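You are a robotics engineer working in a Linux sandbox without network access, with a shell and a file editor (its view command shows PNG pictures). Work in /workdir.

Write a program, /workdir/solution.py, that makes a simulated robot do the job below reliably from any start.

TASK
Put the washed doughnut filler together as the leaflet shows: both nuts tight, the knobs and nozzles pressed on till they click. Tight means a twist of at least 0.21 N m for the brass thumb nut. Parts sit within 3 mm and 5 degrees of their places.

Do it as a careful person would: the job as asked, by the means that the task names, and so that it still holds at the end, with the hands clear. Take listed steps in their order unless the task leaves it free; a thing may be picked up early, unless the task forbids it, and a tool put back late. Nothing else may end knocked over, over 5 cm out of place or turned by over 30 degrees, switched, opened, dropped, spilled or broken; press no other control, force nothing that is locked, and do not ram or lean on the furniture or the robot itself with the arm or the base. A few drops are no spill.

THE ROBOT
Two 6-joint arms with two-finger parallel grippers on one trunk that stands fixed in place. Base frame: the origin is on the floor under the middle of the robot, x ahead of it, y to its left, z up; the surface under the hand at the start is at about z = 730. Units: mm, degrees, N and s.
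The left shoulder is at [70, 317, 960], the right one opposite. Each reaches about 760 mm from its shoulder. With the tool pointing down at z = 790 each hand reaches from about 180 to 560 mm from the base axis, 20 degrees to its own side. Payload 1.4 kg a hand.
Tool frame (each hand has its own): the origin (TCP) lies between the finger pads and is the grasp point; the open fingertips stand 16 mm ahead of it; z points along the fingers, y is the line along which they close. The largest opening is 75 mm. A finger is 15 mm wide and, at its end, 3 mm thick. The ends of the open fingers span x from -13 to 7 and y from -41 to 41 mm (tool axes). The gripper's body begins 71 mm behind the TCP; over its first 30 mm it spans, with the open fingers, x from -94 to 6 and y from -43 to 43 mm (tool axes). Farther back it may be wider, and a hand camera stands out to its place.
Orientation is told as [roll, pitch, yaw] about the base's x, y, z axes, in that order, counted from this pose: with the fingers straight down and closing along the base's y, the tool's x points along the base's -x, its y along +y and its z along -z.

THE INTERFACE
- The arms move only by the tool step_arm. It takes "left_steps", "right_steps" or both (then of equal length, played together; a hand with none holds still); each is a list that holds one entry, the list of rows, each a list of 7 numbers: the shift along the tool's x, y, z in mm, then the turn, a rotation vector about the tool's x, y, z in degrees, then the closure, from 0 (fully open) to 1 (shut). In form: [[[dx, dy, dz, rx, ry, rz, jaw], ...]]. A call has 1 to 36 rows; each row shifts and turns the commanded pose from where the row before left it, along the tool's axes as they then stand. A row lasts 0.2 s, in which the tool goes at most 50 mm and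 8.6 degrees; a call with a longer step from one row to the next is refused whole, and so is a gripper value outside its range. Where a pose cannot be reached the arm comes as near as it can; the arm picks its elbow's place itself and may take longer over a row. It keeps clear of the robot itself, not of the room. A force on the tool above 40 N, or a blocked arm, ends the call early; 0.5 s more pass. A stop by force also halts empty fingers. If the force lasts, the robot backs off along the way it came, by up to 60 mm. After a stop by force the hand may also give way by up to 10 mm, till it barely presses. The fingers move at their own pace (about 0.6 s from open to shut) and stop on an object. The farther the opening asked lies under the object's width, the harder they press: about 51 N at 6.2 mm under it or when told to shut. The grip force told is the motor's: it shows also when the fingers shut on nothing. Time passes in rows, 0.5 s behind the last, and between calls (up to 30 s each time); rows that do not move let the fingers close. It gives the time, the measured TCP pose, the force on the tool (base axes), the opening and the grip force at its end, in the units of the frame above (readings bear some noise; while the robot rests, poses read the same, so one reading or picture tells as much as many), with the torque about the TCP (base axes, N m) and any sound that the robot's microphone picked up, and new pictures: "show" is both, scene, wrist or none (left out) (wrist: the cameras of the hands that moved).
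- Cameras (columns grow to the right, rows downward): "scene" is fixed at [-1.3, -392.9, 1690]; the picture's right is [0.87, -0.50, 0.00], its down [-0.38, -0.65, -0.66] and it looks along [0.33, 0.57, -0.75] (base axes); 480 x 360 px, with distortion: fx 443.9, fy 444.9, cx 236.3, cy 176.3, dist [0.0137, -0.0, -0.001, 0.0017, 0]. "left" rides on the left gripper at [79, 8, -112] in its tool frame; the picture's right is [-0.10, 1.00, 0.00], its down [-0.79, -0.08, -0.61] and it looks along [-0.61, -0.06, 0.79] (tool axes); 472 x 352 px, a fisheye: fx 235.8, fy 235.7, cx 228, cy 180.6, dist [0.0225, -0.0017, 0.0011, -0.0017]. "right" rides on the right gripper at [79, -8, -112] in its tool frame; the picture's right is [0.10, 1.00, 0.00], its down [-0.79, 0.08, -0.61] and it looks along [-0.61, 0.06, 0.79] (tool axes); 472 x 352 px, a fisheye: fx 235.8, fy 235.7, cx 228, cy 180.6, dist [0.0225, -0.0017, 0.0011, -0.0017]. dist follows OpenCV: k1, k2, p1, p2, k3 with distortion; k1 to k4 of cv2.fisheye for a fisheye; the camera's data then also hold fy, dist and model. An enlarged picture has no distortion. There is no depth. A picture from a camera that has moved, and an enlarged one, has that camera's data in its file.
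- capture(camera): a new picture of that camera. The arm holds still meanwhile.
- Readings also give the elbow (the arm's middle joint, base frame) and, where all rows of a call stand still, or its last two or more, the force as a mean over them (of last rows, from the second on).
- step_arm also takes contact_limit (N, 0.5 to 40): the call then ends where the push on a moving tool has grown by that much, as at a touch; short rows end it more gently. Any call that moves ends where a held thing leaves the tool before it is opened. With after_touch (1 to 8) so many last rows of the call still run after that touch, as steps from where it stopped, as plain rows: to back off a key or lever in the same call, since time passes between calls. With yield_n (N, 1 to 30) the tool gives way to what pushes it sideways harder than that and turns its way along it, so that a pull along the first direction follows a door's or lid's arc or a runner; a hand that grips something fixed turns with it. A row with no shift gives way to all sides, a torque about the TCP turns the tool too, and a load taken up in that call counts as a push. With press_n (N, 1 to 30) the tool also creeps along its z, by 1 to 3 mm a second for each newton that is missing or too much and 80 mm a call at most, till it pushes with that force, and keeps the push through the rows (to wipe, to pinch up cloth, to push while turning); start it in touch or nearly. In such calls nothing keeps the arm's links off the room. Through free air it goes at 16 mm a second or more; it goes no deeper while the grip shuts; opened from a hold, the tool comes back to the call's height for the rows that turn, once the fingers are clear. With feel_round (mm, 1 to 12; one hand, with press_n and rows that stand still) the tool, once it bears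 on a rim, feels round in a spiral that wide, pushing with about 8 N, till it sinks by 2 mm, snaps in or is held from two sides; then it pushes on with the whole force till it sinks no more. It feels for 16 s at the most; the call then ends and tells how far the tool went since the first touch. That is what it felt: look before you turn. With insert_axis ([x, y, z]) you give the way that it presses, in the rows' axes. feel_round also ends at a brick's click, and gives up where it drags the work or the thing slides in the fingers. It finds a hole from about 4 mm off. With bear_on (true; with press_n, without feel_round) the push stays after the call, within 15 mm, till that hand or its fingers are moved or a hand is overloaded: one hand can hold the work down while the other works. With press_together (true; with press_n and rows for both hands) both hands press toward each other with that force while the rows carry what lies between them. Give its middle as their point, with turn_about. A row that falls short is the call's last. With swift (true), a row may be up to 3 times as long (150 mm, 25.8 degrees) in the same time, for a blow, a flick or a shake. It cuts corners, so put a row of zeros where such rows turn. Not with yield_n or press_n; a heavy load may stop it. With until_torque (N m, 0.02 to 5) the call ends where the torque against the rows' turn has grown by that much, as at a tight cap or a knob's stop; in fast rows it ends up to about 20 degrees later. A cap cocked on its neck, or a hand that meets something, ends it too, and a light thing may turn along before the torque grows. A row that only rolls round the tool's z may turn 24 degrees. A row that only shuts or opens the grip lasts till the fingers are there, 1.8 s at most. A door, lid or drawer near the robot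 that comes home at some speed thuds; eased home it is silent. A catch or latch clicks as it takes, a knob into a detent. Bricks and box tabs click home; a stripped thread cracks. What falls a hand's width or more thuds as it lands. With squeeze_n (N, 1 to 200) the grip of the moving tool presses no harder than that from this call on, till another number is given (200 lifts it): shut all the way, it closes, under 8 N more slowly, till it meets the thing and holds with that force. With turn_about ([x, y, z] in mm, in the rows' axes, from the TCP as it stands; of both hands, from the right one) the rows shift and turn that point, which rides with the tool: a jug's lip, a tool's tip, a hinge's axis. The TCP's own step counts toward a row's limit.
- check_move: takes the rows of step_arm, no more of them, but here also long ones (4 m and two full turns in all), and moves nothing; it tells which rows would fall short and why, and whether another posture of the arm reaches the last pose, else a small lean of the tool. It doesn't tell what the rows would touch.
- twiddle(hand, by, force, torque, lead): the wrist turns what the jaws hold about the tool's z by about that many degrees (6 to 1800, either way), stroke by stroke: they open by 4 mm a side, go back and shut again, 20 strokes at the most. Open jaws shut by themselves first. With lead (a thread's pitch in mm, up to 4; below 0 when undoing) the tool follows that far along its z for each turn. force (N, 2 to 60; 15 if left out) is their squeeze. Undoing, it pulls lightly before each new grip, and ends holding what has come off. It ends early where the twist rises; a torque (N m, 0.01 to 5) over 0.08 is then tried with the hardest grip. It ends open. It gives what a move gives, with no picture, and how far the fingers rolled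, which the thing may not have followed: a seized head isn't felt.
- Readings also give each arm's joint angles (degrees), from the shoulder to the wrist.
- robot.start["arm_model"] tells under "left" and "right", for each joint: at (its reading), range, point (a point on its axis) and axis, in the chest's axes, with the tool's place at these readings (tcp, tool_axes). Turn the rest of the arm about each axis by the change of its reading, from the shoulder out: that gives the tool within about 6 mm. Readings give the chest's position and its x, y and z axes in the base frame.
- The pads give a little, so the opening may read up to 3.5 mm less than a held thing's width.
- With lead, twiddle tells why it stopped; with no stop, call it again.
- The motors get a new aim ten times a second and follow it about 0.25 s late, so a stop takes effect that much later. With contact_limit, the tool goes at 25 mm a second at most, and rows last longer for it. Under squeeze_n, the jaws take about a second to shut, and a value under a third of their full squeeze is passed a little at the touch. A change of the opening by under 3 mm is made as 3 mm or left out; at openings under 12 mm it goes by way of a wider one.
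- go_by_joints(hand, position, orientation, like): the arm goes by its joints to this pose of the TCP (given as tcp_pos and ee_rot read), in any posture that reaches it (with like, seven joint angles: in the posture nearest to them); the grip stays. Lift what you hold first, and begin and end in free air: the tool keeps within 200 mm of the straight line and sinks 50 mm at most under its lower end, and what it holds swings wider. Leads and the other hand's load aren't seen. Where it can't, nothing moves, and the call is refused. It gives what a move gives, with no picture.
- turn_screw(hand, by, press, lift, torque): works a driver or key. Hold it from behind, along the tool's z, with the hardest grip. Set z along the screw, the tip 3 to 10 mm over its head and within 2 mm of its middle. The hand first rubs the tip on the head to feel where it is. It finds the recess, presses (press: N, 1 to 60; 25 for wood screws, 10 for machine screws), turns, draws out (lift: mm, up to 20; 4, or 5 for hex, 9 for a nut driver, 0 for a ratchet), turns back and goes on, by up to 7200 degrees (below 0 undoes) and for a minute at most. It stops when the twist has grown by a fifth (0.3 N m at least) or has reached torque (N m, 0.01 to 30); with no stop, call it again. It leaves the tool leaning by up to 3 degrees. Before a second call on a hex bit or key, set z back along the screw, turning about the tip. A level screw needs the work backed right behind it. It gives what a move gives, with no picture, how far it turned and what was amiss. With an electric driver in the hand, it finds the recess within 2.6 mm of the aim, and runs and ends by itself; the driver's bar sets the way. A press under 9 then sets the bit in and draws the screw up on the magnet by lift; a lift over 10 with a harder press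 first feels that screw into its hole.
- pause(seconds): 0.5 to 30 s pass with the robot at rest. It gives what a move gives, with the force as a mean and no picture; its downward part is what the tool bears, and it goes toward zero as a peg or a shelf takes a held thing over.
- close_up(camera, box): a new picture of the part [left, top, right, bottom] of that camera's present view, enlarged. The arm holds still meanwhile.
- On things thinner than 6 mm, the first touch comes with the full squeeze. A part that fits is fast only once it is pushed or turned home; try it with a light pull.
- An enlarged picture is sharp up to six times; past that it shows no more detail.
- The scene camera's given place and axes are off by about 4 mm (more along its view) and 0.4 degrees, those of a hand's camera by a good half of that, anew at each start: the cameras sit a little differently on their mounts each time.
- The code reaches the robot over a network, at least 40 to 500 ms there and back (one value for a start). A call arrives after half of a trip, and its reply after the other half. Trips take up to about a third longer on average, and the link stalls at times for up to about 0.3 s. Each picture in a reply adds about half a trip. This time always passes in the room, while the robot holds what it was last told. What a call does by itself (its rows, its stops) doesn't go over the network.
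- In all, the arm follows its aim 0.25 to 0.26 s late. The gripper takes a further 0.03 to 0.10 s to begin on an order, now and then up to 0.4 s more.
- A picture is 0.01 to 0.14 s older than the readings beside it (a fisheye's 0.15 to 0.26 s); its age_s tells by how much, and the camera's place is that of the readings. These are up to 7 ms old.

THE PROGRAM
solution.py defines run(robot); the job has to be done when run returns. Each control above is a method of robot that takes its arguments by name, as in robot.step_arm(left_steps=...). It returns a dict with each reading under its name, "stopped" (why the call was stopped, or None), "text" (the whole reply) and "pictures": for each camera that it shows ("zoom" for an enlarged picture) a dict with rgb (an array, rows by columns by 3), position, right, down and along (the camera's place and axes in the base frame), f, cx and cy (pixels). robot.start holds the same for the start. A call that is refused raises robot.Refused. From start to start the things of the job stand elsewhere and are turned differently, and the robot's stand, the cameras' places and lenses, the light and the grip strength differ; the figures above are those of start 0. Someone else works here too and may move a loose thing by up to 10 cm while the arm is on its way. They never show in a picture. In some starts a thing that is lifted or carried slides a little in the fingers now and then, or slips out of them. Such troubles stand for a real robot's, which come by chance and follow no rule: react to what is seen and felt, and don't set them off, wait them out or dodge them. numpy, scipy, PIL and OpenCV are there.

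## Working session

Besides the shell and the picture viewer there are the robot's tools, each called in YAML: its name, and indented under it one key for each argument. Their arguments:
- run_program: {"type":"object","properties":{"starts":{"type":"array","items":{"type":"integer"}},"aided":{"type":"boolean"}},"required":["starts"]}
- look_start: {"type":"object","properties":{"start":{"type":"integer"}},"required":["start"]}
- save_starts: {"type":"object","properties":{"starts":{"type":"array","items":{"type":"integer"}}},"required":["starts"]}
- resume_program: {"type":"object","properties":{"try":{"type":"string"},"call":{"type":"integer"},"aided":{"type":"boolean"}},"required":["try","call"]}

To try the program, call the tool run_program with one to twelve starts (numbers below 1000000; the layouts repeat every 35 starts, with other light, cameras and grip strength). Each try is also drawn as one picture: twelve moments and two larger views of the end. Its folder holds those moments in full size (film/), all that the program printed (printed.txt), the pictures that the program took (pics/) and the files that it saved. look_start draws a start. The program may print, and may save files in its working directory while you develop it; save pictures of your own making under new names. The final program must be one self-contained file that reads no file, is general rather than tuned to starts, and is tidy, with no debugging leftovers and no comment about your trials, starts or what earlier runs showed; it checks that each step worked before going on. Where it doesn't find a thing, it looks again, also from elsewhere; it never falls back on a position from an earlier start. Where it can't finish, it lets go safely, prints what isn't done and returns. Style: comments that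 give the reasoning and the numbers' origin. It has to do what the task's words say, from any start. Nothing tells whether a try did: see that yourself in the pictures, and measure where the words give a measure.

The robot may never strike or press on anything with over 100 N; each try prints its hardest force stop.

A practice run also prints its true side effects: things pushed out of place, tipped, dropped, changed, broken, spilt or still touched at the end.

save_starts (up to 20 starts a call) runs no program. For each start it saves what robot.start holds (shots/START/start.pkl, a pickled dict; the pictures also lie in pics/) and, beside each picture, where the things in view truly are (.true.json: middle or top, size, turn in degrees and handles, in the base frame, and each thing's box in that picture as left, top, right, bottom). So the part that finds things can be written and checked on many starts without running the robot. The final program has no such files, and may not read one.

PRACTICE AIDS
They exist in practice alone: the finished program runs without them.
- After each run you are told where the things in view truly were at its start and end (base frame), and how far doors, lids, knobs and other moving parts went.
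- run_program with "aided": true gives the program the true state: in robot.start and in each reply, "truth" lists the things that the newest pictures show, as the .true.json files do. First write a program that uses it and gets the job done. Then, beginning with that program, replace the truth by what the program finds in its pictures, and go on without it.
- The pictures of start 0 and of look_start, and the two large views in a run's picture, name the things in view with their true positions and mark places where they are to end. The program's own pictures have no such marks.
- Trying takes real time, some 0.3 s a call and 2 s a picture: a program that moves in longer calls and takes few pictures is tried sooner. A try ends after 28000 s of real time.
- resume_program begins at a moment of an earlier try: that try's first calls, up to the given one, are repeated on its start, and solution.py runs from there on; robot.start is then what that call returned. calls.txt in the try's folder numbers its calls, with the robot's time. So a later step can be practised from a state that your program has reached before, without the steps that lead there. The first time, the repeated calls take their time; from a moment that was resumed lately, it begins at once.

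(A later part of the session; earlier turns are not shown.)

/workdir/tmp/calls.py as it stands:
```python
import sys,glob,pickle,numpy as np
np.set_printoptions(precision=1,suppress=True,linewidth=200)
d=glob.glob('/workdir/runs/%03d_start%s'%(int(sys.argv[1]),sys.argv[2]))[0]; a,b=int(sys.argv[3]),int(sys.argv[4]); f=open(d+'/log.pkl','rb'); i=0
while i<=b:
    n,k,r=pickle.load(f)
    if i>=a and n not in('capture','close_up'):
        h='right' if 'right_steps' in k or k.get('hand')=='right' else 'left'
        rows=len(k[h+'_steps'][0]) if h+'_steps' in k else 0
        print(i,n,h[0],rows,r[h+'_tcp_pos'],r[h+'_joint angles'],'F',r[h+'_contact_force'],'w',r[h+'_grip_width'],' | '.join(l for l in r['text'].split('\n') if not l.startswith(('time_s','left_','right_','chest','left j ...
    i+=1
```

```bash
cd /workdir && cat src/g_search.py src/e_scene.py; cat tmp/sol_dev.py; cat lg; cat dev/res.py
```

```text
# ---------------------------------------------------------------------------------------------
# Finding things: outlines are tried all over the bench, and the best few are fitted.
# ---------------------------------------------------------------------------------------------
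def visible_outline(group, eye, most, others=()):
    """Up to `most` edge samples that a group of (shape, pose) shows to the eye, past other solids."""
    points, tangents = (np.concatenate(a) for a in zip(*[shape.outline(pose, eye) for shape, pose in group]))
    seen = np.flatnonzero(in_sight([*others, *(s for shape, pose in group for s in shape.solids_at(pose))], points, eye))
    seen = seen[np.linspace(0, len(seen) - 1, min(most, len(seen))).astype(int)]
    return points[seen], tangents[seen]


def peaks(scores, places, count, apart):
    """The indices of the best scores whose places are at least `apart` from each other."""
    scores, found = scores.copy(), []
    while len(found) < count and len(scores) and scores.max() > 0:
        found.append(np.argmax(scores))
        scores[norm(places - places[found[-1]]) < apart] = 0
    return found


def find_fixture(scene, views, frames, xs, ys, share=0.37):
    """Look for the body, a tray (with what it holds) or the leaflet, within these ranges."""
    for view in views:
        view.pose = view.camera.pose
    places = lattice(np.arange(*xs, 6), np.arange(*ys, 6), [BENCH])
    places = places[np.any([view.shows(places) for view in views], 0)]
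    if not len(places):
        return
    middle, yaws, votes = places.mean(0), np.arange(-24, 25, 4), []
    for yaw in yaws:
        frames[0].local = shift(middle) @ turn(Z, yaw)
        group = [(frame.shape, frame.pose) for frame in frames]
        sums, counts = np.sum([view.votes(*visible_outline(group, view.eye, 160), places - middle, 3)
                               for view in views], 0)
        votes.append(sums / np.maximum(160, counts.max()))
    votes, before, results = np.array(votes), scene.save(), []
    for i in peaks(votes.max(0) - 0.15, places, 3, 12):
        pose = shift(places[i]) @ turn(Z, yaws[votes[:, i].argmax()])
        scene.reset(frames[0], None, pose, (30, 30, 0.2, 0.05, 0.05, 6))
        tally = scene.fit(scene.things + frames, views, 8, 4)
        matched, expected = sum(tally[frame] for frame in frames)
        note("fixture", frames[0].pose, votes[:, i].max(), matched, expected)
        # A true match finds about half of its edges, a false one under a third.
        if matched > share * expected and expected > 0.3 * sum(len(frame.shape.edges) for frame in frames):
            results.append((matched, scene.save()))
        scene.restore(before)
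    if results:
        scene.restore(max(results, key=lambda result: result[0])[1])
        scene.things += frames
    for view in views:
        view.pose = view.camera.pose


def floor_at(solids, places):
    """The height of what a part would rest on at these places: the highest level top."""
    floor = np.full(len(places), BENCH)
    for frame, half, is_round in solids:
        if not is_round and frame[2, 2] > 0.99 and half[2] < 100:
            over = (np.abs((places - place_of(frame)) @ frame[:3, :2]) < half[:2]).all(1)
            floor[over] = np.maximum(floor[over], frame[2, 3] + half[2])
    return floor


def attitudes_of(kind):
    """The ways a part may lie, as (turn, whether it leans on something)."""
    ways = []
    for rest in kind.rests:
        upright = kind.is_round and abs(rest[2, 2]) > 0.5
        ways += [(turn(Z, yaw) @ rest, False) for yaw in ([0] if upright else range(0, 360 if kind is NOZZLE else 180, 15))]
    if kind.is_round and kind is not BALL:
        ways += [(turn(Z, yaw) @ turn(Y, tilt), True)
                 for tilt, step in ((25, 45), (63, 24)) for yaw in range(0, 360, step)]
    return ways


def guesses(kind, views, solids, places):
    """For each place, the level and the leaning pose that the views support best, with scores."""
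    floor = floor_at(solids, places)
    middles = np.column_stack([places[:, :2], floor + kind.size.min() / 2 + 0.3 * np.ptp(kind.size)])
    room = gap(solids, middles, 12)
    seen = np.array([(room > 0.3 * kind.size.min()) & view.shows(middles) & (norm(middles - view.eye) < 620)
                     for view in views])
    for row, view in zip(seen, views):
        row[row] = in_sight(solids, middles[row], view.eye)
    tints, busy = (np.sum(seen * values, 0) / np.maximum(seen.sum(0), 1) for values in (
        [view.tint(middles, kind.colour) for view in views], [view.busy(middles) for view in views]))
    wanted = (tints > (0.15 if (kind.colour == GREY).all() else 0.35)) & (busy > 0.04)
    raised = [solid for solid in solids if solid[1].max() < 400]
    by_a_prop = np.abs(gap(raised, places + 8 * Z)) < 0.4 * kind.size.max()
    scores, poses = np.zeros((2, len(places))), shift([places, places])
    tiles = (places[:, :2] // 80) @ [1000, 1]
    for tile in np.unique(tiles[wanted]):
        cells = np.flatnonzero(wanted & (tiles == tile))
        middle = middles[cells].mean(0)
        merit = [row[cells].mean() / norm(view.eye - middle) ** 2 for row, view in zip(seen, views)]
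        chosen = [i for i in np.argsort(merit)[-4:] if merit[i]]
        for attitude, leans in attitudes_of(kind):
            if leans and not by_a_prop[cells].any():
                continue
            spots = np.column_stack([places[cells, :2], floor[cells] + kind.height(attitude)])
            if leans:   # its low end is then on the bench
                spots[:, 2] = BENCH + kind.height(attitude)
            total = np.zeros((2, len(cells)))
            for i in chosen:
                outline = visible_outline([(kind.shape, shift(middle) @ attitude)], views[i].eye, 40)
                total += views[i].votes(*outline, spots - middle, 2) * seen[i, cells]
            score, row = total[0] / (total[1] + 20) * (by_a_prop[cells] | (not leans)), int(leans)
            better = score > scores[row, cells]
            scores[row, cells[better]], poses[row, cells[better]] = score[better], shift(spots[better]) @ attitude
    return scores, poses


def likeness(scene, part, views):
    """How well the views bear out a part, from 0 to 1: by its edges, and by its colour.

    Print and patterns match any outline in part, so what matches as well beside it counts less.
    Any two straight edges match the sides of a round part, so its rims have to match as well.
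    """
    others, skin = scene.solids([part]), apply(part.pose, part.shape.skin)
    matched, expected, tints = np.zeros(2), np.full(2, 8.0), [[0.0]]    # of all samples, and of the rims'
    for view in views:
        mask = scene.samples(view, [part], others + part.shape.solids_at(part.pose))[0]
        if mask.any():
            pixels, along, across = view.lines(*(a[mask] for a in part.shape.outline(part.pose, view.eye)))
            doubt = np.hypot(1.1, 0.45 * view.focal[0] / norm(view.eye - place_of(part.pose)))
            here, *beside = (view.edges_near((pixels + 5 * doubt * way[:2], along, across),
                                             np.full(len(pixels), doubt))[1] for way in (0 * X, *circle(5)))
            fresh = view.fresh[view.cell(pixels)] * (np.flatnonzero(mask) < [[np.inf], [len(part.shape.edges) or np.inf]])
            matched, expected = matched + fresh @ (here - 0.8 * np.mean(beside, 0)), expected + fresh.sum(1)
        tints.append(view.tint(skin[view.shows(skin) & in_sight(others, skin, view.eye)], part.kind.colour))
    return min(matched / expected * [1, 1.6]) * min(1, 0.2 + 1.5 * np.concatenate(tints).mean())


PLAIN = 0.17   # seen from close by, a part has a likeness of 0.25 or more, and an empty place under 0.1


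def can_rest(part, solids):
    """Whether a part is outside all solids and, if it is not level, has something to lean on."""
    hull = apply(part.pose, part.shape.hull)
    gaps, tilt = gap(solids, hull), angle(part.pose[:3, 2], Z)
    leans = part.kind is not BALL and abs((tilt + 45) % 90 - 45) > 13
    return -5 < gaps.min() < 6 and (not leans or gaps[hull[:, 2] > hull[:, 2].min() + 7].min() < 6)


# Doubts about a part: in its holder, somehow in a hole, askew in one, lying level, or leaning.
SEATED, SUNK, ASKEW = (0.7, 0.7, 0.3, 0.5, 0.5, 0.5), (1.5, 1.5, 3, 3, 3, 2), (3, 3, 3, 6, 6, 6)
LEVEL, LEANING = (3, 3, 1, 1, 1, 8), (4, 4, 4, 10, 10, 10)


def nearest(views, solids, point):
    """The five views that show a point best."""
    return sorted((view for view in views if view.shows(point)),
                  key=lambda view: norm(view.eye - point) + 300 * (not in_sight(solids, point, view.eye)))[:5]


def settle(scene, part, pose, doubt, views, widest=3):
    """Fit a part from a guess at how it lies. Gives its likeness."""
    solids = scene.solids([part])
    views = nearest(views, solids, place_of(pose))
    scene.set_down(part, pose, doubt)
    scene.fit([part], views, 6, widest)
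    return likeness(scene, part, views) * (doubt in (SUNK, ASKEW) or can_rest(part, solids))


def likely_starts(scene, part, views, shifts, turns, count):
    """Of the poses in its parent that these shifts and turns give a part, those that the views support best."""
    turned, others = nudge(part.local, np.hstack([0 * turns, turns]), place_of(part.local)), scene.solids([part])
    votes = np.zeros((len(turns), len(shifts)))
    for view in views:
        for row, local in zip(votes, turned):
            outline = visible_outline([(part.shape, part.base @ local)], view.eye, 120, others)
            row += view.votes(*outline, shifts @ part.base[:3, :3].T, 3 if view.fisheye is None else 2)[0]
    return [shift(shifts[i]) @ turned[votes[:, i].argmax()] for i in peaks(votes.max(0), shifts, count, 2)]


def refit(scene, part, doubt, views, shifts, turns=np.zeros((1, 3))):
    """Fit a part from where it is expected and from the likeliest other poses. Gives its likeness."""
    before, expected, results = scene.save(), part.local, []
    for local in [expected, *likely_starts(scene, part, views[-1:], shifts, turns, 4)]:
        scene.reset(part, part.parent, local, doubt)
        samples = scene.fit([part], views, 6, 5)[part][1]
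        # The farther from the expected pose, the better it has to match, the more so with few samples.
        moved = norm(twist_between(expected, part.local, place_of(expected)) * [1, 1, 1, 0.4, 0.4, 0.4])
        results.append((likeness(scene, part, views), moved * (0.006 + 0.5 / (samples + 10)), scene.save()))
        scene.restore(before)
    score, _, state = max(results, key=lambda result: result[0] - result[1])
    scene.restore(state)
    for view in views:
        view.pose = view.camera.pose
    note("refit", part, [r[0] for r in results], views[-1])
    return score


def find_near(scene, part, views, pose, doubt, chance):
    """How a part may lie that is only roughly at this pose, as (likeness, pose, doubt)."""
    scene.set_down(part, pose, doubt)
    # Turns that move the part's ends by some 14 mm, many of them about one axis alone.
    turns = chance.normal(0, min(25, 1600 / part.kind.size.max()), (120, 3)) * (chance.random((120, 3)) < 0.6)
    shifts = lattice(*[range(-27, 28, 3) if doubt is ASKEW else range(-12, 13, 2)] * 2, (-10, -5, 0, 5))
    starts = likely_starts(scene, part, nearest(views, scene.solids([part]), place_of(pose))[:4], shifts, turns, 3)
    return [(0.85 * settle(scene, part, part.base @ local, doubt, views), part.pose, doubt) for local in starts]


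def find_part(scene, part, views, places, tries):
    """Where such a part may lie, as (likeness, pose, doubt)."""
    scores, poses = guesses(part.kind, views, scene.solids([part]), places)
    apart, found = 0.7 * part.kind.size.min(), []
    for i in peaks(scores.max(0) - 0.1, places, tries, apart):
        near = np.flatnonzero(norm(places - places[i]) < apart)
        for row, doubt, credit in (0, LEVEL, 1), (1, LEANING, 0.85):   # a free fit flatters
            j = near[scores[row, near].argmax()]
            if scores[row, j] > 0.6 * scores[:, i].max():
                for pose in [poses[row, j], poses[row, j] @ turn(X, 180)][:len(part.kind.rests)]:
                    found.append((credit * settle(scene, part, pose, doubt, views), part.pose, doubt))
    return found


# ---------------------------------------------------------------------------------------------
# What is where. The arms' links, the cameras and all things form a tree of frames whose small
# errors are the state of one Kalman filter; each picture corrects them by the edges it shows.
# ---------------------------------------------------------------------------------------------
class Frame:
    """A pose within a parent: a known motion (a joint, say), then a part that is estimated."""

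    def __init__(self, parent, local, slot=None, shape=None):
        self.parent, self.local, self.slot, self.shape = parent, local, slot, shape
        self.motion = np.eye(4)
        self.pivot = place_of(local).copy()

    @property
    def base(self):
        return self.parent.pose @ self.motion if self.parent else self.motion

    @property
    def pose(self):
        return self.base @ self.local


class Scene:
    SIZE = 6 * 52

    def __init__(self):
        self.frames = []
        self.cov = np.zeros((self.SIZE, self.SIZE))
        self.things = []     # the frames that fill space
        self.anchor = self.add(None, np.eye(4), [0] * 6, BODY)    # bolted down: all else is told from it

    def add(self, parent, local, doubt, shape=None):
        start = 6 * len(self.frames)
        self.frames.append(Frame(parent, local, slice(start, start + 6), shape))
        self.reset(self.frames[-1], parent, local, doubt)
        return self.frames[-1]

    def reset(self, frame, parent, local, doubt, pivot=None):
        """Start a frame afresh; doubt is along and about the parent's axes, in mm and degrees."""
        frame.parent, frame.local = parent, local
        frame.pivot = place_of(local).copy() if pivot is None else pivot
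        self.cov[frame.slot] = self.cov[:, frame.slot] = 0
        self.loosen(frame, doubt)

    def set_down(self, frame, pose, doubt):
        self.reset(frame, self.anchor, inverse(self.anchor.pose) @ pose, doubt)

    def lose(self, part):
        """Stop counting on a part. Its frame stays where it was last, as a hint for the search."""
        self.set_down(part, part.pose, [0] * 6)
        self.things.remove(part)

    def loosen(self, frame, doubt):
        self.cov[frame.slot, frame.slot] += np.diag(np.square(doubt))

    def fade(self, frame, share, doubt):
        """Keep only a share of what is known of an error that is `doubt` in size."""
        frame.local = between(np.eye(4), frame.local, share)
        self.cov[frame.slot] *= share
        self.cov[:, frame.slot] *= share
        self.loosen(frame, np.multiply(doubt, np.sqrt(1 - share ** 2)))

    def save(self):
        return self.cov.copy(), [(f, f.parent, f.local, f.pivot) for f in self.frames]

    def restore(self, state):
        self.cov = state[0].copy()
        for frame, parent, local, pivot in state[1]:
            frame.parent, frame.local, frame.pivot = parent, local, pivot

    def solids(self, without=()):
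        return [s for thing in self.things if thing not in without for s in thing.shape.solids_at(thing.pose)]

    def lever(self, frame, about):
        """The matrix that turns the state into this frame's twist about a point."""
        matrix = np.zeros((6, self.SIZE))
        while frame:
            if frame.slot:
                base = frame.base
                axes, arm = base[:3, :3], about - apply(base, frame.pivot[None])[0]
                block = matrix[:, frame.slot]
                block[:3, :3] = block[3:, 3:] = axes
                block[:3, 3:] = np.radians(np.cross(axes.T, arm).T)
            frame = frame.parent
        return matrix

    def samples(self, view, things, solids):
        """For each thing, which of its edge samples the view should show."""
        points = [thing.shape.outline(thing.pose, view.eye)[0] for thing in things]
        joined = np.concatenate(points)
        seen = view.shows(joined)
        seen[seen] = in_sight(solids, joined[seen], view.eye)
        return np.split(seen, np.cumsum([len(p) for p in points])[:-1])

    def first_guess(self, things, view):
        """The state that explains the sideways shift at which the things' edges match best."""
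        masks = self.samples(view, things, self.solids())
        points, tangents = (np.concatenate(a)[np.concatenate(masks)][::3]
                            for a in zip(*[thing.shape.outline(thing.pose, view.eye) for thing in things]))
        if len(points) < 20:
            return np.zeros(self.SIZE)
        about = points.mean(0)
        across = np.linalg.svd(unit(about - view.eye)[None])[2][1:]
        row = across @ (self.lever(things[np.argmax([m.sum() for m in masks])], about) - self.lever(view.camera, about))[:3]
        cov = row @ self.cov @ row.T + 0.3 * np.eye(2)
        shifts = lattice(*[np.linspace(-4, 4, 21)] * 2)
        shifts = shifts[norm(shifts) <= 4] @ np.linalg.cholesky(cov).T
        votes = view.votes(points, tangents, shifts @ across, 2)[0]
        return self.cov @ row.T @ np.linalg.solve(cov, shifts[np.argmax(votes)])

    def fit(self, things, views, rounds=5, widest=10.0, guess=None):
        """Correct the state by the things' edges. Gives each thing's (matched, expected) samples.

        The search for an edge is as wide as the filter's doubt at first, and narrows each round.
        """
        start = np.array([frame.local for frame in self.frames])
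        pivots = np.array([frame.pivot for frame in self.frames])

        def move_to(state):
            for frame, local in zip(self.frames, nudge(start, state.reshape(-1, 6)[:len(start)], pivots)):
                frame.local = local
            for view in views:
                view.pose = view.camera.pose
            return state

        offset = move_to(np.zeros(self.SIZE) if guess is None else guess)
        others = self.solids(things)
        for count in range(rounds):
            tally = {thing: np.zeros(2) for thing in things}
            if count % 3 == 0:
                solids = others + [s for thing in things for s in thing.shape.solids_at(thing.pose)]
                seen = [self.samples(view, things, solids) for view in views]
            rows, misses = [np.zeros((1, self.SIZE))], [np.zeros(1)]
            for view, masks in zip(views, seen):
                for thing, mask in zip(things, masks):
                    if mask.sum() >= 4:
                        width = max(0, 1 - count / (rounds - 2))
                        row, miss, matched = self.measure(view, thing, mask, widest, width)
                        rows.append(row)
                        misses.append(miss)
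                        tally[thing] += matched
            rows, misses = np.concatenate(rows), np.concatenate(misses)
            spread = self.cov @ rows.T
            gain = np.linalg.solve(rows @ spread + np.eye(len(rows)), spread.T).T
            offset = move_to(gain @ (misses + rows @ offset))
        self.cov -= gain @ spread.T
        self.cov = (self.cov + self.cov.T) / 2
        return tally

    def measure(self, view, thing, mask, widest, width):
        """One thing's edges in one view, boiled down to six equations of unit variance."""
        points, tangents = (a[mask] for a in thing.shape.outline(thing.pose, view.eye))
        lines = view.lines(points, tangents)
        moved = view.project(points[:, None] + 0.1 * np.eye(3)) - lines[0][:, None]
        per_mm = (moved * lines[2][:, None]).sum(2) / 0.1
        about = points.mean(0)
        jacobian = np.hstack([per_mm, np.radians(np.cross(points - about, per_mm))])
        lever = self.lever(thing, about) - self.lever(view.camera, about)
        spread = np.sqrt(((jacobian @ (lever @ self.cov @ lever.T)) * jacobian).sum(1).clip(0))
        # In the end an edge may be off by a pixel, or by the 0.4 mm that the shapes are true to.
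        least = np.hypot(1.0, 0.4 * norm(per_mm))
        doubt = least * np.maximum(1, np.minimum(1.3 * spread, widest) / least) ** width
        miss, weight = view.edges_near(lines, doubt)
        scale = 0.6 * np.sqrt(weight) / doubt    # neighbouring samples share their errors
        packed = np.linalg.qr(np.column_stack([jacobian, miss]) * scale[:, None], mode="r")[:6]
        fresh = view.fresh[view.cell(lines[0])]
        return packed[:, :6] @ lever, packed[:, 6], (weight @ fresh, fresh.sum())

    def kept(self, view, things):
        outlines = [(*(a[mask] for a in thing.shape.outline(thing.pose, view.eye)), thing.shape.step)
                    for thing, mask in zip(things, self.samples(view, things, self.solids()))]
        return view.kept(Frame(self.anchor, inverse(self.anchor.pose) @ view.pose), outlines)


import sys; sys.path.insert(0,'/workdir/dev')
import harness as H
from harness import *
def body(job):
    try:
        for i,(name,seat,action) in enumerate(list(job.steps())[1:]):
            if i<getattr(job,'done',0): continue
            log('STEP',i,name); job.persist(seat,action); job.done=i+1
            checkpoint(job,'s%02d'%i)
        log('ALL DONE'); print('all done')
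    finally:
        job.withdraw()
def run(robot): H.run(robot,body)
#!/bin/bash
# lg RUN START [from to] : the log without the routine lines
grep -v -e go_by -e settle -e '  look' -e ' travel ' -e 'stops so far: [0-9]* F' -e CHECKP runs/$(printf %03d $((10#$1)))_start${2:-*}/dev.log | awk -v a=${3:-0} -v b=${4:-99999} '$1>=a && $1<=b {$2="";$3="";$4="";print}' | sed -e 's/|x [-0-9.,]*)/)/g' -e 's/  */ /g' -e 's/\([0-9]\)\.[0-9]\([,|]\)/\1\2/g' -e 's/-0\.00/0/g' -e 's/0\.00/0/g'| cut -c1-${W:-130}
import sys,json,glob,os
# res.py run checkpoint : point the harness at a checkpoint; prints the call number
d=glob.glob('/workdir/runs/'+sys.argv[1])[0]; p='/workdir/dev/resume.json'
c=json.load(open(p)) if os.path.exists(p) else {}
c[d.split('start')[-1].split('_')[0]]=d+'/ck_%s.pkl'%sys.argv[2]; json.dump(c,open(p,'w'))
print(os.path.basename(d),'call',json.load(open(d+'/ck_%s.json'%sys.argv[2]))[0])
```

```bash
cd /workdir && W=170 ./lg 046 35 200 610 | grep -v 'stops so far' | grep -v -e '^ *[0-9]* *settle' | head -150; nproc; free -g
```

```text
200 refit barrel(237,747,759|z 0,-0.01,1.00) [0.38 0.39 0.39 0.38 0.37]
200 pick barrel(237,747,759|z 0,-0.01,1.00) (237,740,781|z 0,0.51,-0.86) [-0.65 -0.23 0.14 -0.19 -0.35 -0.2 ] 6.43
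205 gripped 35.20 36
209 refit barrel(371,220,849|z 0.01,0,1.00) [0.41 0.41 0.28 0.28 0.29]
211 refit barrel(370,220,840|z 0.01,0,1.00) [0.42 0.42 0.39 0.34 0.25]
211 inhand [ 0.59 -0.04 1.46 0.06 0.31 -0.03] 11.65
215 tap [0. 0. 0.] [-0.97 -0.39 9.35] [ 0.28 -1.35 2.95] [0.70 0 -1.10]
216 slide 2 [ 0.4 -1.21 -0.64] 0.02 [-0.30 0.20 1.70]
217 slide 2 [ 0.44 -1.41 -0.63] 0.10 [0.10 0.10 1.70]
218 slide 5 [ 0.03 -0.55 -1.14] 0.12 [-1.00 0.40 5.50]
224 refit barrel(371,221,826|z 0,0,1.00) [0.48 0.48 0.48 0.46 0.48]
224 ends 0 0.03
224 placed [ 0.19 -0.76 -0.3 ] 0.21
224 STEP 6 put on a plate
224 plan left False 0.09 plate(402,-45,760|z 0,0,1.00) (-0,-4,7|z 0,0.17,-0.98) (371,277,858|z 0,0,1.00)
228 refit plate(401,-45,760|z -0.01,0.01,1.00) [0.53 0.53 0.53 0.53 0.52]
228 pick plate(401,-45,760|z -0.01,0.01,1.00) (397,-45,767|z 0.18,-0.01,-0.98) [-0.43 0.25 0.21 -0.18 -0.24 -0.05] 9.11
234 gripped 49.60 50
238 refit plate(368,277,907|z 0,0,1.00) [0.48 0.48 0.47 0.18 0.43]
240 refit plate(370,276,895|z 0,0,1.00) [0.55 0.54 0.54 0.45 0.41]
240 inhand [-0.86 0.06 -2.15 0.07 0.31 -0.14] 6.57
244 tap [0. 0. 0.] [-0.94 0.5 30.77] [-0.5 -0.62 23.9 ] [-4.10 -0.20 -1.50]
245 slide 2 [-0.21 -0.3 12.41] 0.27 [0.70 -0.10 -1.80]
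246 slide 2 [-0.42 -0.06 0.34] 0.18 [-0.10 -0.10 -0.30]
247 slide 2 [-0.12 0.13 0.14] 0.28 [0.70 -1.30 2.50]
248 slide 6 [-0.43 0.43 -0.36] 0.18 [-0.60 0.40 4.00]
253 refit plate(370,277,858|z 0,-0.01,1.00) [0.55 0.55 0.49 0.54 0.48]
253 placed [-0.55 0.12 -0.13] 0.48
253 STEP 7 put on a nut
253 plan left False 0.58 nut(554,115,738|z 0.01,0,1.00) (-3,0,11|z 0.34,0,-0.94) (371,379,880|z 0,0,1.00)
257 refit nut(555,116,737|z 0.01,-0.01,1.00) [0.48 0.48 0.47 0.48 0.47]
257 pick nut(555,116,737|z 0.01,-0.01,1.00) (552,115,749|z 0.32,0.10,-0.94) [ 0.68 1.51 -0.31 0.18 0.04 -0.1 ] 3.13
261 gripped 26.90 28
265 refit nut(370,379,908|z -0.01,-0.01,1.00) [0.56 0.57 0.51 0.54 0.41]
267 refit nut(370,379,894|z 0.01,0,1.00) [0.61 0.61 0.58 0.57 0.44]
267 inhand [-0.79 0.12 -0.31 0.04 -0.51 -0.01] 9.49
270 tap [0. 0. 0.] [-0.1 0.31 11.66] [0.46 0.03 2.73] [0.50 -0.20 -1.00]
271 slide 2 [0.87 0.85 0.39] 0.10 [1.60 -0.60 4.80]
272 slide 3 [0.79 0.74 0.28] 0.24 [-0.30 -0.50 4.50]
277 refit nut(373,380,880|z 0.01,-0.01,1.00) [0.50 0.52 0.50 0.45 0.51]
277 placed [ 2.1 1.03 -0.28] 0.63
277 STEP 8 put on a nut
277 plan left False 1.51 nut(180,105,737|z -0.01,-0.01,1.00) (3,0,13|z -0.34,0,-0.94) (371,175,880|z 0,0,1.00)
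281 refit nut(182,106,737|z -0.01,-0.01,1.00) [0.56 0.57 0.56 0.56 0.04]
281 pick nut(182,106,737|z -0.01,-0.01,1.00) (185,106,750|z -0.33,0.01,-0.94) [ 2.05 1.53 -0.15 -0.07 0.03 -0.02] 2.50
287 gripped 27.80 28
289 call step_arm {} STOP stopped in row 6 (left hand): the held thing left the tool; the commanded pose is now the measured one F=[0, -0, 0.5] T=[-0.02, 0.03, 0.02] w=0.
290 MISHAP the nut slipped out of the fingers
290 scan 81 3 0 0
299 inspect nut [0.30 0.30 0.30 0.32 0.26 0.29] (202,7,734|z 0,0,1.00)
299 plan left False 5.08 nut(202,7,734|z 0,0,1.00) (1,0,14|z -0.17,0,-0.98) (371,175,880|z 0,0,1.00)
303 refit nut(202,7,734|z 0,0,1.00) [0.30 0.30 0.20 0.13 0.04]
303 pick nut(202,7,734|z 0,0,1.00) (203,7,748|z -0.15,-0.08,-0.98) [ 0.08 0.19 -0.54 0.01 -0.02 -0.01] 1.13
306 gripped 26.60 28
310 refit nut(372,175,900|z 0,0.01,1.00) [0.09 0.40 0.38 0.38 0.22]
312 refit nut(372,174,895|z 0,0.01,1.00) [0.41 0.41 0.36 0.31 0.22]
312 inhand [ 0.28 0.03 4.08 -0.04 0.89 -0.01] 9.78
316 tap [0. 0. 0.] [ 0.62 0.22 12.26] [-1.68 0.19 0.22] [1.20 -0.30 1.30]
317 slide 2 [-0.65 0.92 -5.45] 0.98 [-0.20 0.50 -0.20]
318 slide 3 [ -0.82 1.13 -12.33] 1.06 [0.30 0 -0.10]
323 refit nut(371,174,873|z 0,0.01,1.00) [0.17 0.24 0.16 0.19 0.13]
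323 placed [ 0.04 -0.7 -6.68] 0.67
323 STEP 9 run a nut down
384 STEP 10 run a nut down
445 STEP 11 tighten a nut
452 twist 1.20 0.02 -0.85 0.04 26.90
453 twist 2.40 0.01 -0.90 0.02 26.90
454 twist 3.60 0.01 -0.82 0.04 26.90
455 twist 4.80 0.04 -1.16 0.04 26.90
456 twist 6.00 0 -0.71 0.04 26.90
457 twist 7.20 -0.01 -0.58 0.04 26.90
458 twist 8.40 -0.01 -0.66 0.03 26.90
459 twist 9.60 0.04 -0.96 0.08 26.90
460 twist 10.80 0.01 -0.70 0.06 26.90
461 twist 12.00 0 -0.61 0.05 26.90
462 twist 13.20 0 -0.84 0.01 26.90
463 twist 14.40 -0.01 -0.40 0.06 26.90
464 twist 15.60 -0.03 -0.64 -0.02 26.90
465 twist 16.80 0.02 -0.87 0.05 26.90
466 twist 18.00 0.03 -0.86 0.07 26.90
467 twist 18 0.03 -0.93 0.05 26.90
472 twist 1.20 0.05 -1.12 0.06 26.90
473 twist 2.40 0.01 -0.86 0.03 26.90
474 twist 3.60 0.02 -0.84 0.06 26.90
475 twist 4.80 0.05 -0.96 0.10 26.90
476 twist 6.00 0.04 -0.81 0.09 26.90
477 twist 7.20 0.04 -0.84 0.10 26.90
478 twist 8.40 0 -0.70 0.03 26.90
479 twist 9.60 0 -0.84 0.02 26.90
480 twist 10.80 0.04 -0.88 0.08 26.90
481 twist 12.00 0 -0.70 0.04 26.90
482 twist 13.20 0 -0.81 0.02 26.90
483 twist 14.40 -0.03 -0.36 0.03 26.90
484 twist 15.60 0.02 -0.86 0.04 26.90
485 twist 16.80 0.02 -0.92 0.03 26.90
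486 twist 18.00 0 -0.50 0.07 26.90
487 twist 18 0.01 -0.50 0.10 26.90
492 twist 1.20 0 -0.71 0.03 26.90
493 twist 2.40 -0.01 -0.70 0.01 26.90
494 twist 3.60 0 -0.64 0.05 26.90
495 twist 4.80 0.02 -0.95 0.04 26.90
496 twist 6.00 0.01 -0.81 0.04 26.90
497 twist 7.20 0.03 -0.65 0.11 26.90
498 twist 8.40 0.02 -0.74 0.06 26.90
499 twist 9.60 0.01 -0.62 0.07 26.90
500 twist 10.80 0.04 -0.85 0.09 26.90
501 twist 12.00 0.02 -0.67 0.08 26.90
502 twist 13.20 0.03 -0.78 0.09 26.90
503 twist 14.40 0 -0.47 0.07 26.90
504 twist 15.60 0.02 -0.83 0.05 26.90
505 twist 16.80 0.02 -0.73 0.07 26.90
506 twist 18.00 0.02 -0.60 0.09 26.90
507 twist 18 -0.01 -0.70 0.02 26.90
512 twist 1.20 0.01 -0.90 0.02 26.90
513 twist 2.40 0.02 -0.68 0.07 26.90
514 twist 3.60 0 -0.72 0.04 26.90
515 twist 4.80 0.02 -0.88 0.04 26.90
516 twist 6.00 0.02 -0.74 0.07 26.90
517 twist 7.20 0.01 -0.86 0.03 26.90
518 twist 8.40 -0.02 -0.43 0.05 26.90
519 twist 9.60 0 -0.80 0.02 26.90
520 twist 10.80 -0.02 -0.57 0.02 26.90
521 twist 12.00 -0.01 -0.52 0.05 26.90
522 twist 13.20 -0.01 -0.48 0.05 26.90
523 twist 14.40 0.05 -1.14 0.06 26.90
524 twist 15.60 0.06 -0.80 0.13 26.90
525 twist 16.80 0.07 -1.01 0.13 26.90
526 twist 18.00 0.08 -1.11 0.12 26.90
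527 twist 18 0.08 -1.11 0.13 26.90
532 twist 1.20 0.09 -0.93 0.17 26.90
533 twist 2.40 0.12 -1.29 0.18 26.90
534 twist 3.60 0.14 -1.68 0.15 26.90
535 twist 4.80 0.11 -1.25 0.16 26.90
536 twist 6.00 0.19 -1.76 0.22 26.90
537 twist 6.60 0.20 -1.90 0.22 26.90
538 twist 7.20 0.19 -1.78 0.22 26.90
539 twist 7.80 0.12 -1.31 0.17 26.90
540 twist 9.00 0.13 -1.24 0.21 26.90
541 twist 10.20 0.22 -1.93 0.26 26.90
544 STEP 12 tighten a nut
552 twist 1.20 -0.04 -0.22 0.03 26.90
553 twist 2.40 -0.02 -0.28 0.06 26.90
554 twist 3.60 -0.03 -0.32 0.04 26.90
555 twist 4.80 -0.03 -0.43 0.02 26.90
556 twist 6.00 -0.01 -0.38 0.07 26.90
557 twist 7.20 -0.01 -0.64 0.03 26.90
558 twist 8.40 0 -0.74 0.03 26.90
559 twist 9.60 -0.02 -0.53 0.02 26.90
560 twist 10.80 0 -0.65 0.04 26.90
561 twist 12.00 0.01 -0.77 0.05 26.90
2
               total        used        free      shared  buff/cache   available
Mem:               3           0           3           0           0           3
Swap:              0           0           0
```

```bash
cd /workdir && ls runs/046_start35 | head -30; ls runs/046_start35/film; cat runs/046_start35/printed.txt | tail; python tmp/calls.py 046 35 289 325 2>&1 | cut -c1-200 | head -60
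```

```text
calls.txt
ck_prepared.json
ck_prepared.pkl
ck_s00.json
ck_s00.pkl
ck_s01.json
ck_s01.pkl
ck_s02.json
ck_s02.pkl
ck_s03.json
ck_s03.pkl
ck_s04.json
ck_s04.pkl
ck_s05.json
ck_s05.pkl
ck_s06.json
ck_s06.pkl
ck_s07.json
ck_s07.pkl
ck_s08.json
ck_s08.pkl
ck_s09.json
ck_s09.pkl
ck_s10.json
ck_s10.pkl
ck_s11.json
ck_s11.pkl
dev.log
film
film.png
00_0s.png
01_44s.png
02_78s.png
03_160s.png
04_234s.png
05_332s.png
06_415s.png
07_571s.png
08_785s.png
09_1022s.png
10_1135s.png
11_1291s.png
le "/workdir/src/k_job.py", line 288, in half_turns
    arm.follow(arm.readings_for(self.over_nut(seat, rolls[::-1], height)), 100, swift=True)
    ~~~~~~~~~~^^^^^^^^^^^^^^^^^^^^^^^^^^^^^^^^^^^^^^^^^^^^^^^^^^^^^^^^^^^^^^^^^^^^^^^^^^^^^
  File "/workdir/src/f_arm.py", line 274, in follow
    raise Mishap("the arm did not get where it was sent")
harness.Mishap: the arm did not get where it was sent

289 step_arm l 34 [244.6, 57.3, 800.2] [43.2, 26.5, 0.0, 116.9, 35.2, 80.6, 32.3] F [0.0, -0.3, 0.5] w 0.0 stopped in row 6 (left hand): the held thing left the tool; the commanded pose is now the mea
290 go_by_joints l 0 [244.9, 57.2, 800.4] [43.2, 26.5, 0.0, 116.9, 35.2, 80.6, 32.3] F [-0.1, -1.1, -0.3] w 0.0 
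291 step_arm l 10 [210.3, 32.3, 881.3] [58.8, 12.5, 0.0, 112.8, 45.5, 86.0, -2.0] F [0.8, -0.4, -0.9] w 0.0 
293 step_arm l 13 [316.3, 26.2, 877.5] [52.5, 19.8, 0.0, 105.0, 46.6, 87.6, -79.4] F [-1.2, 0.5, -0.2] w 0.0 
295 step_arm l 24 [211.6, 35.4, 885.0] [47.3, -8.8, 0.0, 142.7, 17.6, 80.8, 73.0] F [0.3, -0.3, -0.2] w 0.0 
297 step_arm l 15 [209.9, 29.6, 883.6] [59.0, -3.7, 0.0, 133.0, 21.5, 86.0, -1.3] F [0.3, -1.3, 0.6] w 0.0 
300 step_arm l 1 [209.4, 29.4, 883.4] [59.3, -3.7, 0.0, 133.0, 21.5, 86.3, -1.2] F [1.2, 0.0, 0.1] w 42.6 
301 step_arm l 16 [211.3, 5.0, 796.5] [48.9, 28.7, 0.0, 117.2, 34.9, 76.8, 78.0] F [-1.0, 0.4, -0.1] w 42.6 
304 step_arm l 6 [207.6, 3.8, 776.1] [49.5, 31.8, 0.0, 118.3, 30.7, 76.8, 78.6] F [1.5, -1.3, 0.4] w 42.6 
305 step_arm l 7 [203.2, 1.9, 753.4] [50.3, 35.4, 0.0, 119.3, 26.1, 76.7, 79.4] F [0.0, 1.6, 2.8] w 42.6 
306 step_arm l 1 [203.6, 1.0, 753.7] [50.4, 35.3, 0.0, 119.4, 25.7, 76.7, 79.4] F [0.2, 0.6, 2.0] w 26.6 
307 step_arm l 5 [203.9, -0.2, 763.6] [50.4, 33.7, 0.0, 119.0, 27.6, 76.7, 79.5] F [2.4, -1.8, -2.8] w 26.6 
308 step_arm l 17 [374.8, 174.8, 919.2] [8.4, 11.2, 0.0, 109.4, 56.7, 77.7, 98.1] F [0.7, -0.2, -0.9] w 26.6 
311 step_arm l 4 [375.0, 173.3, 914.4] [8.6, 11.7, 0.0, 110.0, 55.7, 77.7, 98.3] F [0.6, 0.3, -1.6] w 26.6 
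313 step_arm l 4 [374.3, 172.7, 910.9] [9.0, 11.7, 0.0, 110.7, 54.8, 78.2, 98.6] F [0.2, -0.1, -0.1] w 26.6 
314 step_arm l 4 [373.6, 173.8, 909.0] [8.9, 12.1, 0.0, 110.5, 55.2, 78.3, 98.5] F [-0.5, 0.0, -1.1] w 26.6 
315 step_arm l 4 [374.8, 174.2, 912.1] [8.8, 11.8, 0.0, 110.2, 55.4, 78.3, 98.5] F [-3.6, 0.5, -0.9] w 26.6 
316 step_arm l 8 [372.7, 174.0, 900.0] [9.0, 13.0, 0.0, 111.5, 53.8, 78.6, 98.7] F [1.2, -0.3, 1.3] w 26.6 
317 step_arm l 5 [373.6, 174.6, 894.3] [9.2, 13.3, 0.0, 112.3, 52.4, 79.2, 98.8] F [-0.2, 0.5, -0.2] w 26.6 
318 step_arm l 5 [373.4, 174.8, 887.4] [9.1, 13.8, 0.0, 113.3, 50.9, 79.3, 99.0] F [0.3, 0.0, -0.1] w 26.6 
319 step_arm l 3 [373.4, 174.0, 887.0] [9.3, 13.9, 0.0, 113.2, 50.9, 79.2, 99.0] F [-1.1, -0.4, -0.6] w 26.6 
320 step_arm l 1 [373.5, 174.2, 887.0] [9.2, 13.9, 0.0, 113.2, 50.9, 79.2, 99.0] F [-1.3, 0.5, 0.7] w 42.6 
321 step_arm l 7 [373.4, 178.7, 930.7] [8.5, 10.7, 0.0, 106.7, 60.7, 79.4, 98.5] F [-0.1, 0.1, -0.4] w 42.6 
324 step_arm l 1 [373.5, 178.8, 930.7] [8.5, 10.7, 0.0, 106.7, 60.7, 79.4, 98.5] F [-0.1, -0.6, -0.6] w 42.6 
325 step_arm l 9 [375.3, 376.8, 918.8] [-22.5, 12.7, 0.0, 104.8, 61.4, 88.0, 81.1] F [-1.6, -0.2, 0.1] w 42.6 
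```

```bash
cd /workdir && cat tmp/raw.py; cat dev/harness.py
```

```text
# raw.py RUN:START a,b,c ... cols width : the raw pictures of those calls
import sys,glob,pickle,cv2,numpy as np
sys.path.insert(0,'/workdir/dev'); ims=[]
for spec,calls in zip(sys.argv[1:-2:2],sys.argv[2:-2:2]):
    run,s=spec.split(':'); f=open(glob.glob('/workdir/runs/%03d_start%s'%(int(run),s))[0]+'/log.pkl','rb'); want=[int(c) for c in calls.split(',')]
    for i in range(max(want)+1):
        n,k,r=pickle.load(f)
        if i in want:
            im=cv2.imdecode(list(r['pictures'].values())[0]['rgb'],1)[...,::-1]; w=int(sys.argv[-1]); sc=w/max(im.shape[:2])
            im=cv2.resize(np.clip(im*(150/np.percentile(im,75)),0,255).astype(np.uint8),None,fx=sc,fy=sc,interpolation=cv2.INTER_AREA); o=np.zeros((w,w,3),np.uint8); o[:im.shape[0],:im.shape[1]]=im[:w,:w]
            cv2.putText(o,'%s:%d'%(s,i),(3,14),0,.5,(0,255,255),1); ims.append(o)
c=int(sys.argv[-2]); ims+=[0*ims[0]]*(-len(ims)%c); cv2.imwrite('/workdir/tmp/s.png',np.vstack([np.hstack(ims[i:i+c]) for i in range(0,len(ims),c)]))
"""Runs the sources with logging and checkpoints; resumes from a checkpoint when the robot starts mid-way."""
import os; os.environ['OMP_NUM_THREADS']='1'; os.environ['OPENBLAS_NUM_THREADS']='1'
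import sys,glob,pickle,time,traceback,json,shutil
import numpy as np, cv2
cv2.setNumThreads(1)
np.set_printoptions(precision=2,suppress=True,linewidth=200)
T0=time.time()
def P(v,k): return v
for f in sorted(glob.glob(os.environ.get('SRC','/workdir/src')+'/*.py')): exec(compile(open(f).read(),f,'exec'))
G=dict(globals())
IDS={id(v):('g',k) for k,v in G.items() if isinstance(v,(Shape,Kind)) or k in('LEVEL','LEANING','SEATED','SUNK','ASKEW')}
for k,v in G.items():
    if isinstance(v,Kind): IDS[id(v.shape)]=('s',k)
S=type('S',(),dict(robot=None,job=None,n=0,f=None,pics=0,t=0))
class Pk(pickle.Pickler):
    def persistent_id(s,o):
        if isinstance(o,Rob): return ('r',0)
        if isinstance(o,Grasp):
            for k,v in G.items():
                if isinstance(v,Kind) and any(o is g for g in grasps_of(v)): return ('gr',(k,list(grasps_of(v)).index(o)))
        return IDS.get(id(o))
class Up(pickle.Unpickler):
    def persistent_load(s,p): return S.robot if p[0]=='r' else G[p[1]] if p[0]=='g' else grasps_of(G[p[1][0]])[p[1][1]] if p[0]=='gr' else G[p[1]].shape
class Replay:
    """Gives back a run's replies in order, whatever is asked."""
    Refused=KeyError
    def __init__(s,d): s.f=open(d+'/log.pkl','rb'); s.start=s.next()[2]
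    def next(s):
        n,k,r=pickle.load(s.f)
        for p in r['pictures'].values(): p['rgb']=cv2.imdecode(p['rgb'],1)
        return n,k,r
    def __getattr__(s,n):
        def f(**k):
            m,_,r=s.next(); assert m==n,(m,n); return r
        return f
def replay(d,ck=None):
    """A job on a replayed run, from its start or from a checkpoint of that same run."""
    d=glob.glob('/workdir/runs/'+d)[0]; rp=Replay(d); S.robot=Rob(rp); S.n=0
    if ck is None: S.job=Job(S.robot); return S.job
    job=restore(d+'/ck_%s.pkl'%ck); first=int(open(d+'/dev.log').readline().split()[0]) if rp.start.get('time_s',1)>0 else 0
    for _ in range(S.n-first): pickle.load(rp.f)
    return job
class Rob:
    def __init__(s,r):
        s.r=r; s.start=r.start; s.Refused=r.Refused; s.f=None if isinstance(r,Replay) else open('log.pkl','wb'); s.dump('start',{},r.start)
    def dump(s,n,k,r):
        if not s.f: return
        r=dict(r); r['pictures']={c:{**p,'rgb':cv2.imencode('.png',p['rgb'])[1]} for c,p in r.get('pictures',{}).items()}
        pickle.dump((n,k,r),s.f); s.f.flush()
    def __getattr__(s,n):
        def f(**k):
            r=getattr(s.r,n)(**k); s.dump(n,k,r); S.n+=1; S.t=r.get('time_s',S.t)
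            o={a:b for a,b in k.items() if not a.endswith('_steps') and a not in('camera','box','squeeze_n','position','orientation','hand','swift','until_torque')}
            if o or r.get('stopped'): log('  call',n,o,'STOP' if r.get('stopped') else '',r.get('stopped') or '',extra(r))
            elif n=='step_arm' and extra(r).split(' F=')[0].strip(' |'): log('  call',n,extra(r))
            return r
        return f
def extra(r):
    skip=('time_s','left_','right_','chest','left joints','right joints','stopped')
    h='left'
    return ' | '.join(l for l in r['text'].split('\n') if not l.startswith(skip))+(' F=%s T=%s w=%s'%(r.get(h+'_mean force',r.get(h+'_contact_force')),r.get(h+'_wrist_torque'),r.get(h+'_grip_width')) if 'time_s' in r else '')
def log(*a):
    if S.f: print('%4d %4.0f %3.0f %4.0f'%(S.n,S.t,time.process_time(),time.time()-T0),*a,file=S.f,flush=True)
    else: print(*a)
def overlay(view,scene,things,sc=2,im=None,col=(0,255,0)):
    if im is None:
        im=cv2.resize(view.image,None,fx=sc,fy=sc,interpolation=cv2.INTER_CUBIC); m=cv2.resize(view.clear,None,fx=sc,fy=sc,interpolation=0)==0; im[m]=im[m]*.8+[0,0,30]
    if not things: return im
    sol=scene.solids(things)+[s for t in things for s in t.shape.solids_at(t.pose)]
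    for t,m in zip(things,scene.samples(view,things,sol)):
        if not m.any(): continue
        p,tg=(a[m] for a in t.shape.outline(t.pose,view.eye)); u,al,ac=view.lines(p,tg)
        for a,b in zip(u,al):
            q=(a+.5)*sc-.5; cv2.line(im,tuple(np.round((q-1.2*b)*16).astype(int)),tuple(np.round((q+1.2*b)*16).astype(int)),col,1,cv2.LINE_AA,4)
    return im
def fmt(x):
    if isinstance(x,Frame): return '%s%s'%(x.kind.name if hasattr(x,'kind') else 'frame',fmt(x.pose))
    if isinstance(x,np.ndarray) and x.shape==(4,4): return '(%.1f,%.1f,%.1f|z %.2f,%.2f,%.2f|x %.2f,%.2f,%.2f)'%(*place_of(x),*x[:3,2],*x[:3,0])
    if isinstance(x,(float,np.floating)): return '%.2f'%x
    if isinstance(x,(list,tuple)): return '['+' '.join(fmt(y) for y in x)+']'
    if isinstance(x,(dict,View)): return ''
    return str(x)
def snap(view,things,tag=''):
    if not S.f: return
    os.makedirs('ov',exist_ok=True)
    cv2.imwrite('ov/%04d%s.jpg'%(S.n,tag),overlay(view,S.job.scene,things,1.5)[...,::-1],[1,88])
def note(what,*a):
    if what=='look':
        arm,view,things,m,e=a; snap(view,things); log('  look',arm.side[0],'f%d'%view.focal[0],'%.2f of %d'%(m/(e+1e-9),e)); return
    if what=='inspect':
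        snap(a[-1],[Frame(None,a[2],None,a[0].shape)],'i'); log(what,a[0].kind.name,fmt(a[1]),fmt(a[2])); return
    if what=='refit':
        snap(a[-1],[a[0]],'r'); log('  refit',fmt(a[0]),fmt(a[1])); return
    if what=='view': snap(a[0],a[1],'v'); return
    log(what,*[fmt(x) for x in a])
def checkpoint(job,name):
    for v in job.views: v.maps={}
    views=job.views
    if name!='prepared': job.views=[]
    with open('ck_%s.pkl'%name,'wb') as f: Pk(f).dump((S.n,job))
    job.views=views
    r=job.left.reply
    json.dump([S.n,S.t,r['left_tcp_pos']],open('ck_%s.json'%name,'w'))
    log('CHECKPOINT',name,'call',S.n)
def upgrade(job):
    job.left.other,job.right.other=job.right,job.left
    for a in job.left,job.right: a.snags=getattr(a,"snags",np.zeros((0,6)))
    for a in job.left,job.right:
        if not hasattr(a,'chance'): a.chance=np.random.default_rng(0)
def restore(path):
    S.n,job=Up(open(path,'rb')).load(); S.job=job; upgrade(job); return job
def run(robot,body):
    S.robot=robot=Rob(robot); S.f=open('dev.log','w'); job=None
    if robot.start.get('time_s',1)>0:
        want=json.load(open('/workdir/dev/resume.json')); start=os.getcwd().split('start')[-1].split('_')[0]
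        job=restore(want[start]); log('resumed',want[start])
    try:
        if job is None:
            job=S.job=Job(robot); job.persist(None,job.prepare); checkpoint(job,'prepared')
        body(job)
    except Exception:
        log(traceback.format_exc()); print(traceback.format_exc()[-400:])
```

```bash
cd /workdir && python tmp/raw.py 046:35 298,299,303,310,312,323 3 330
```

```text
(no output)
```

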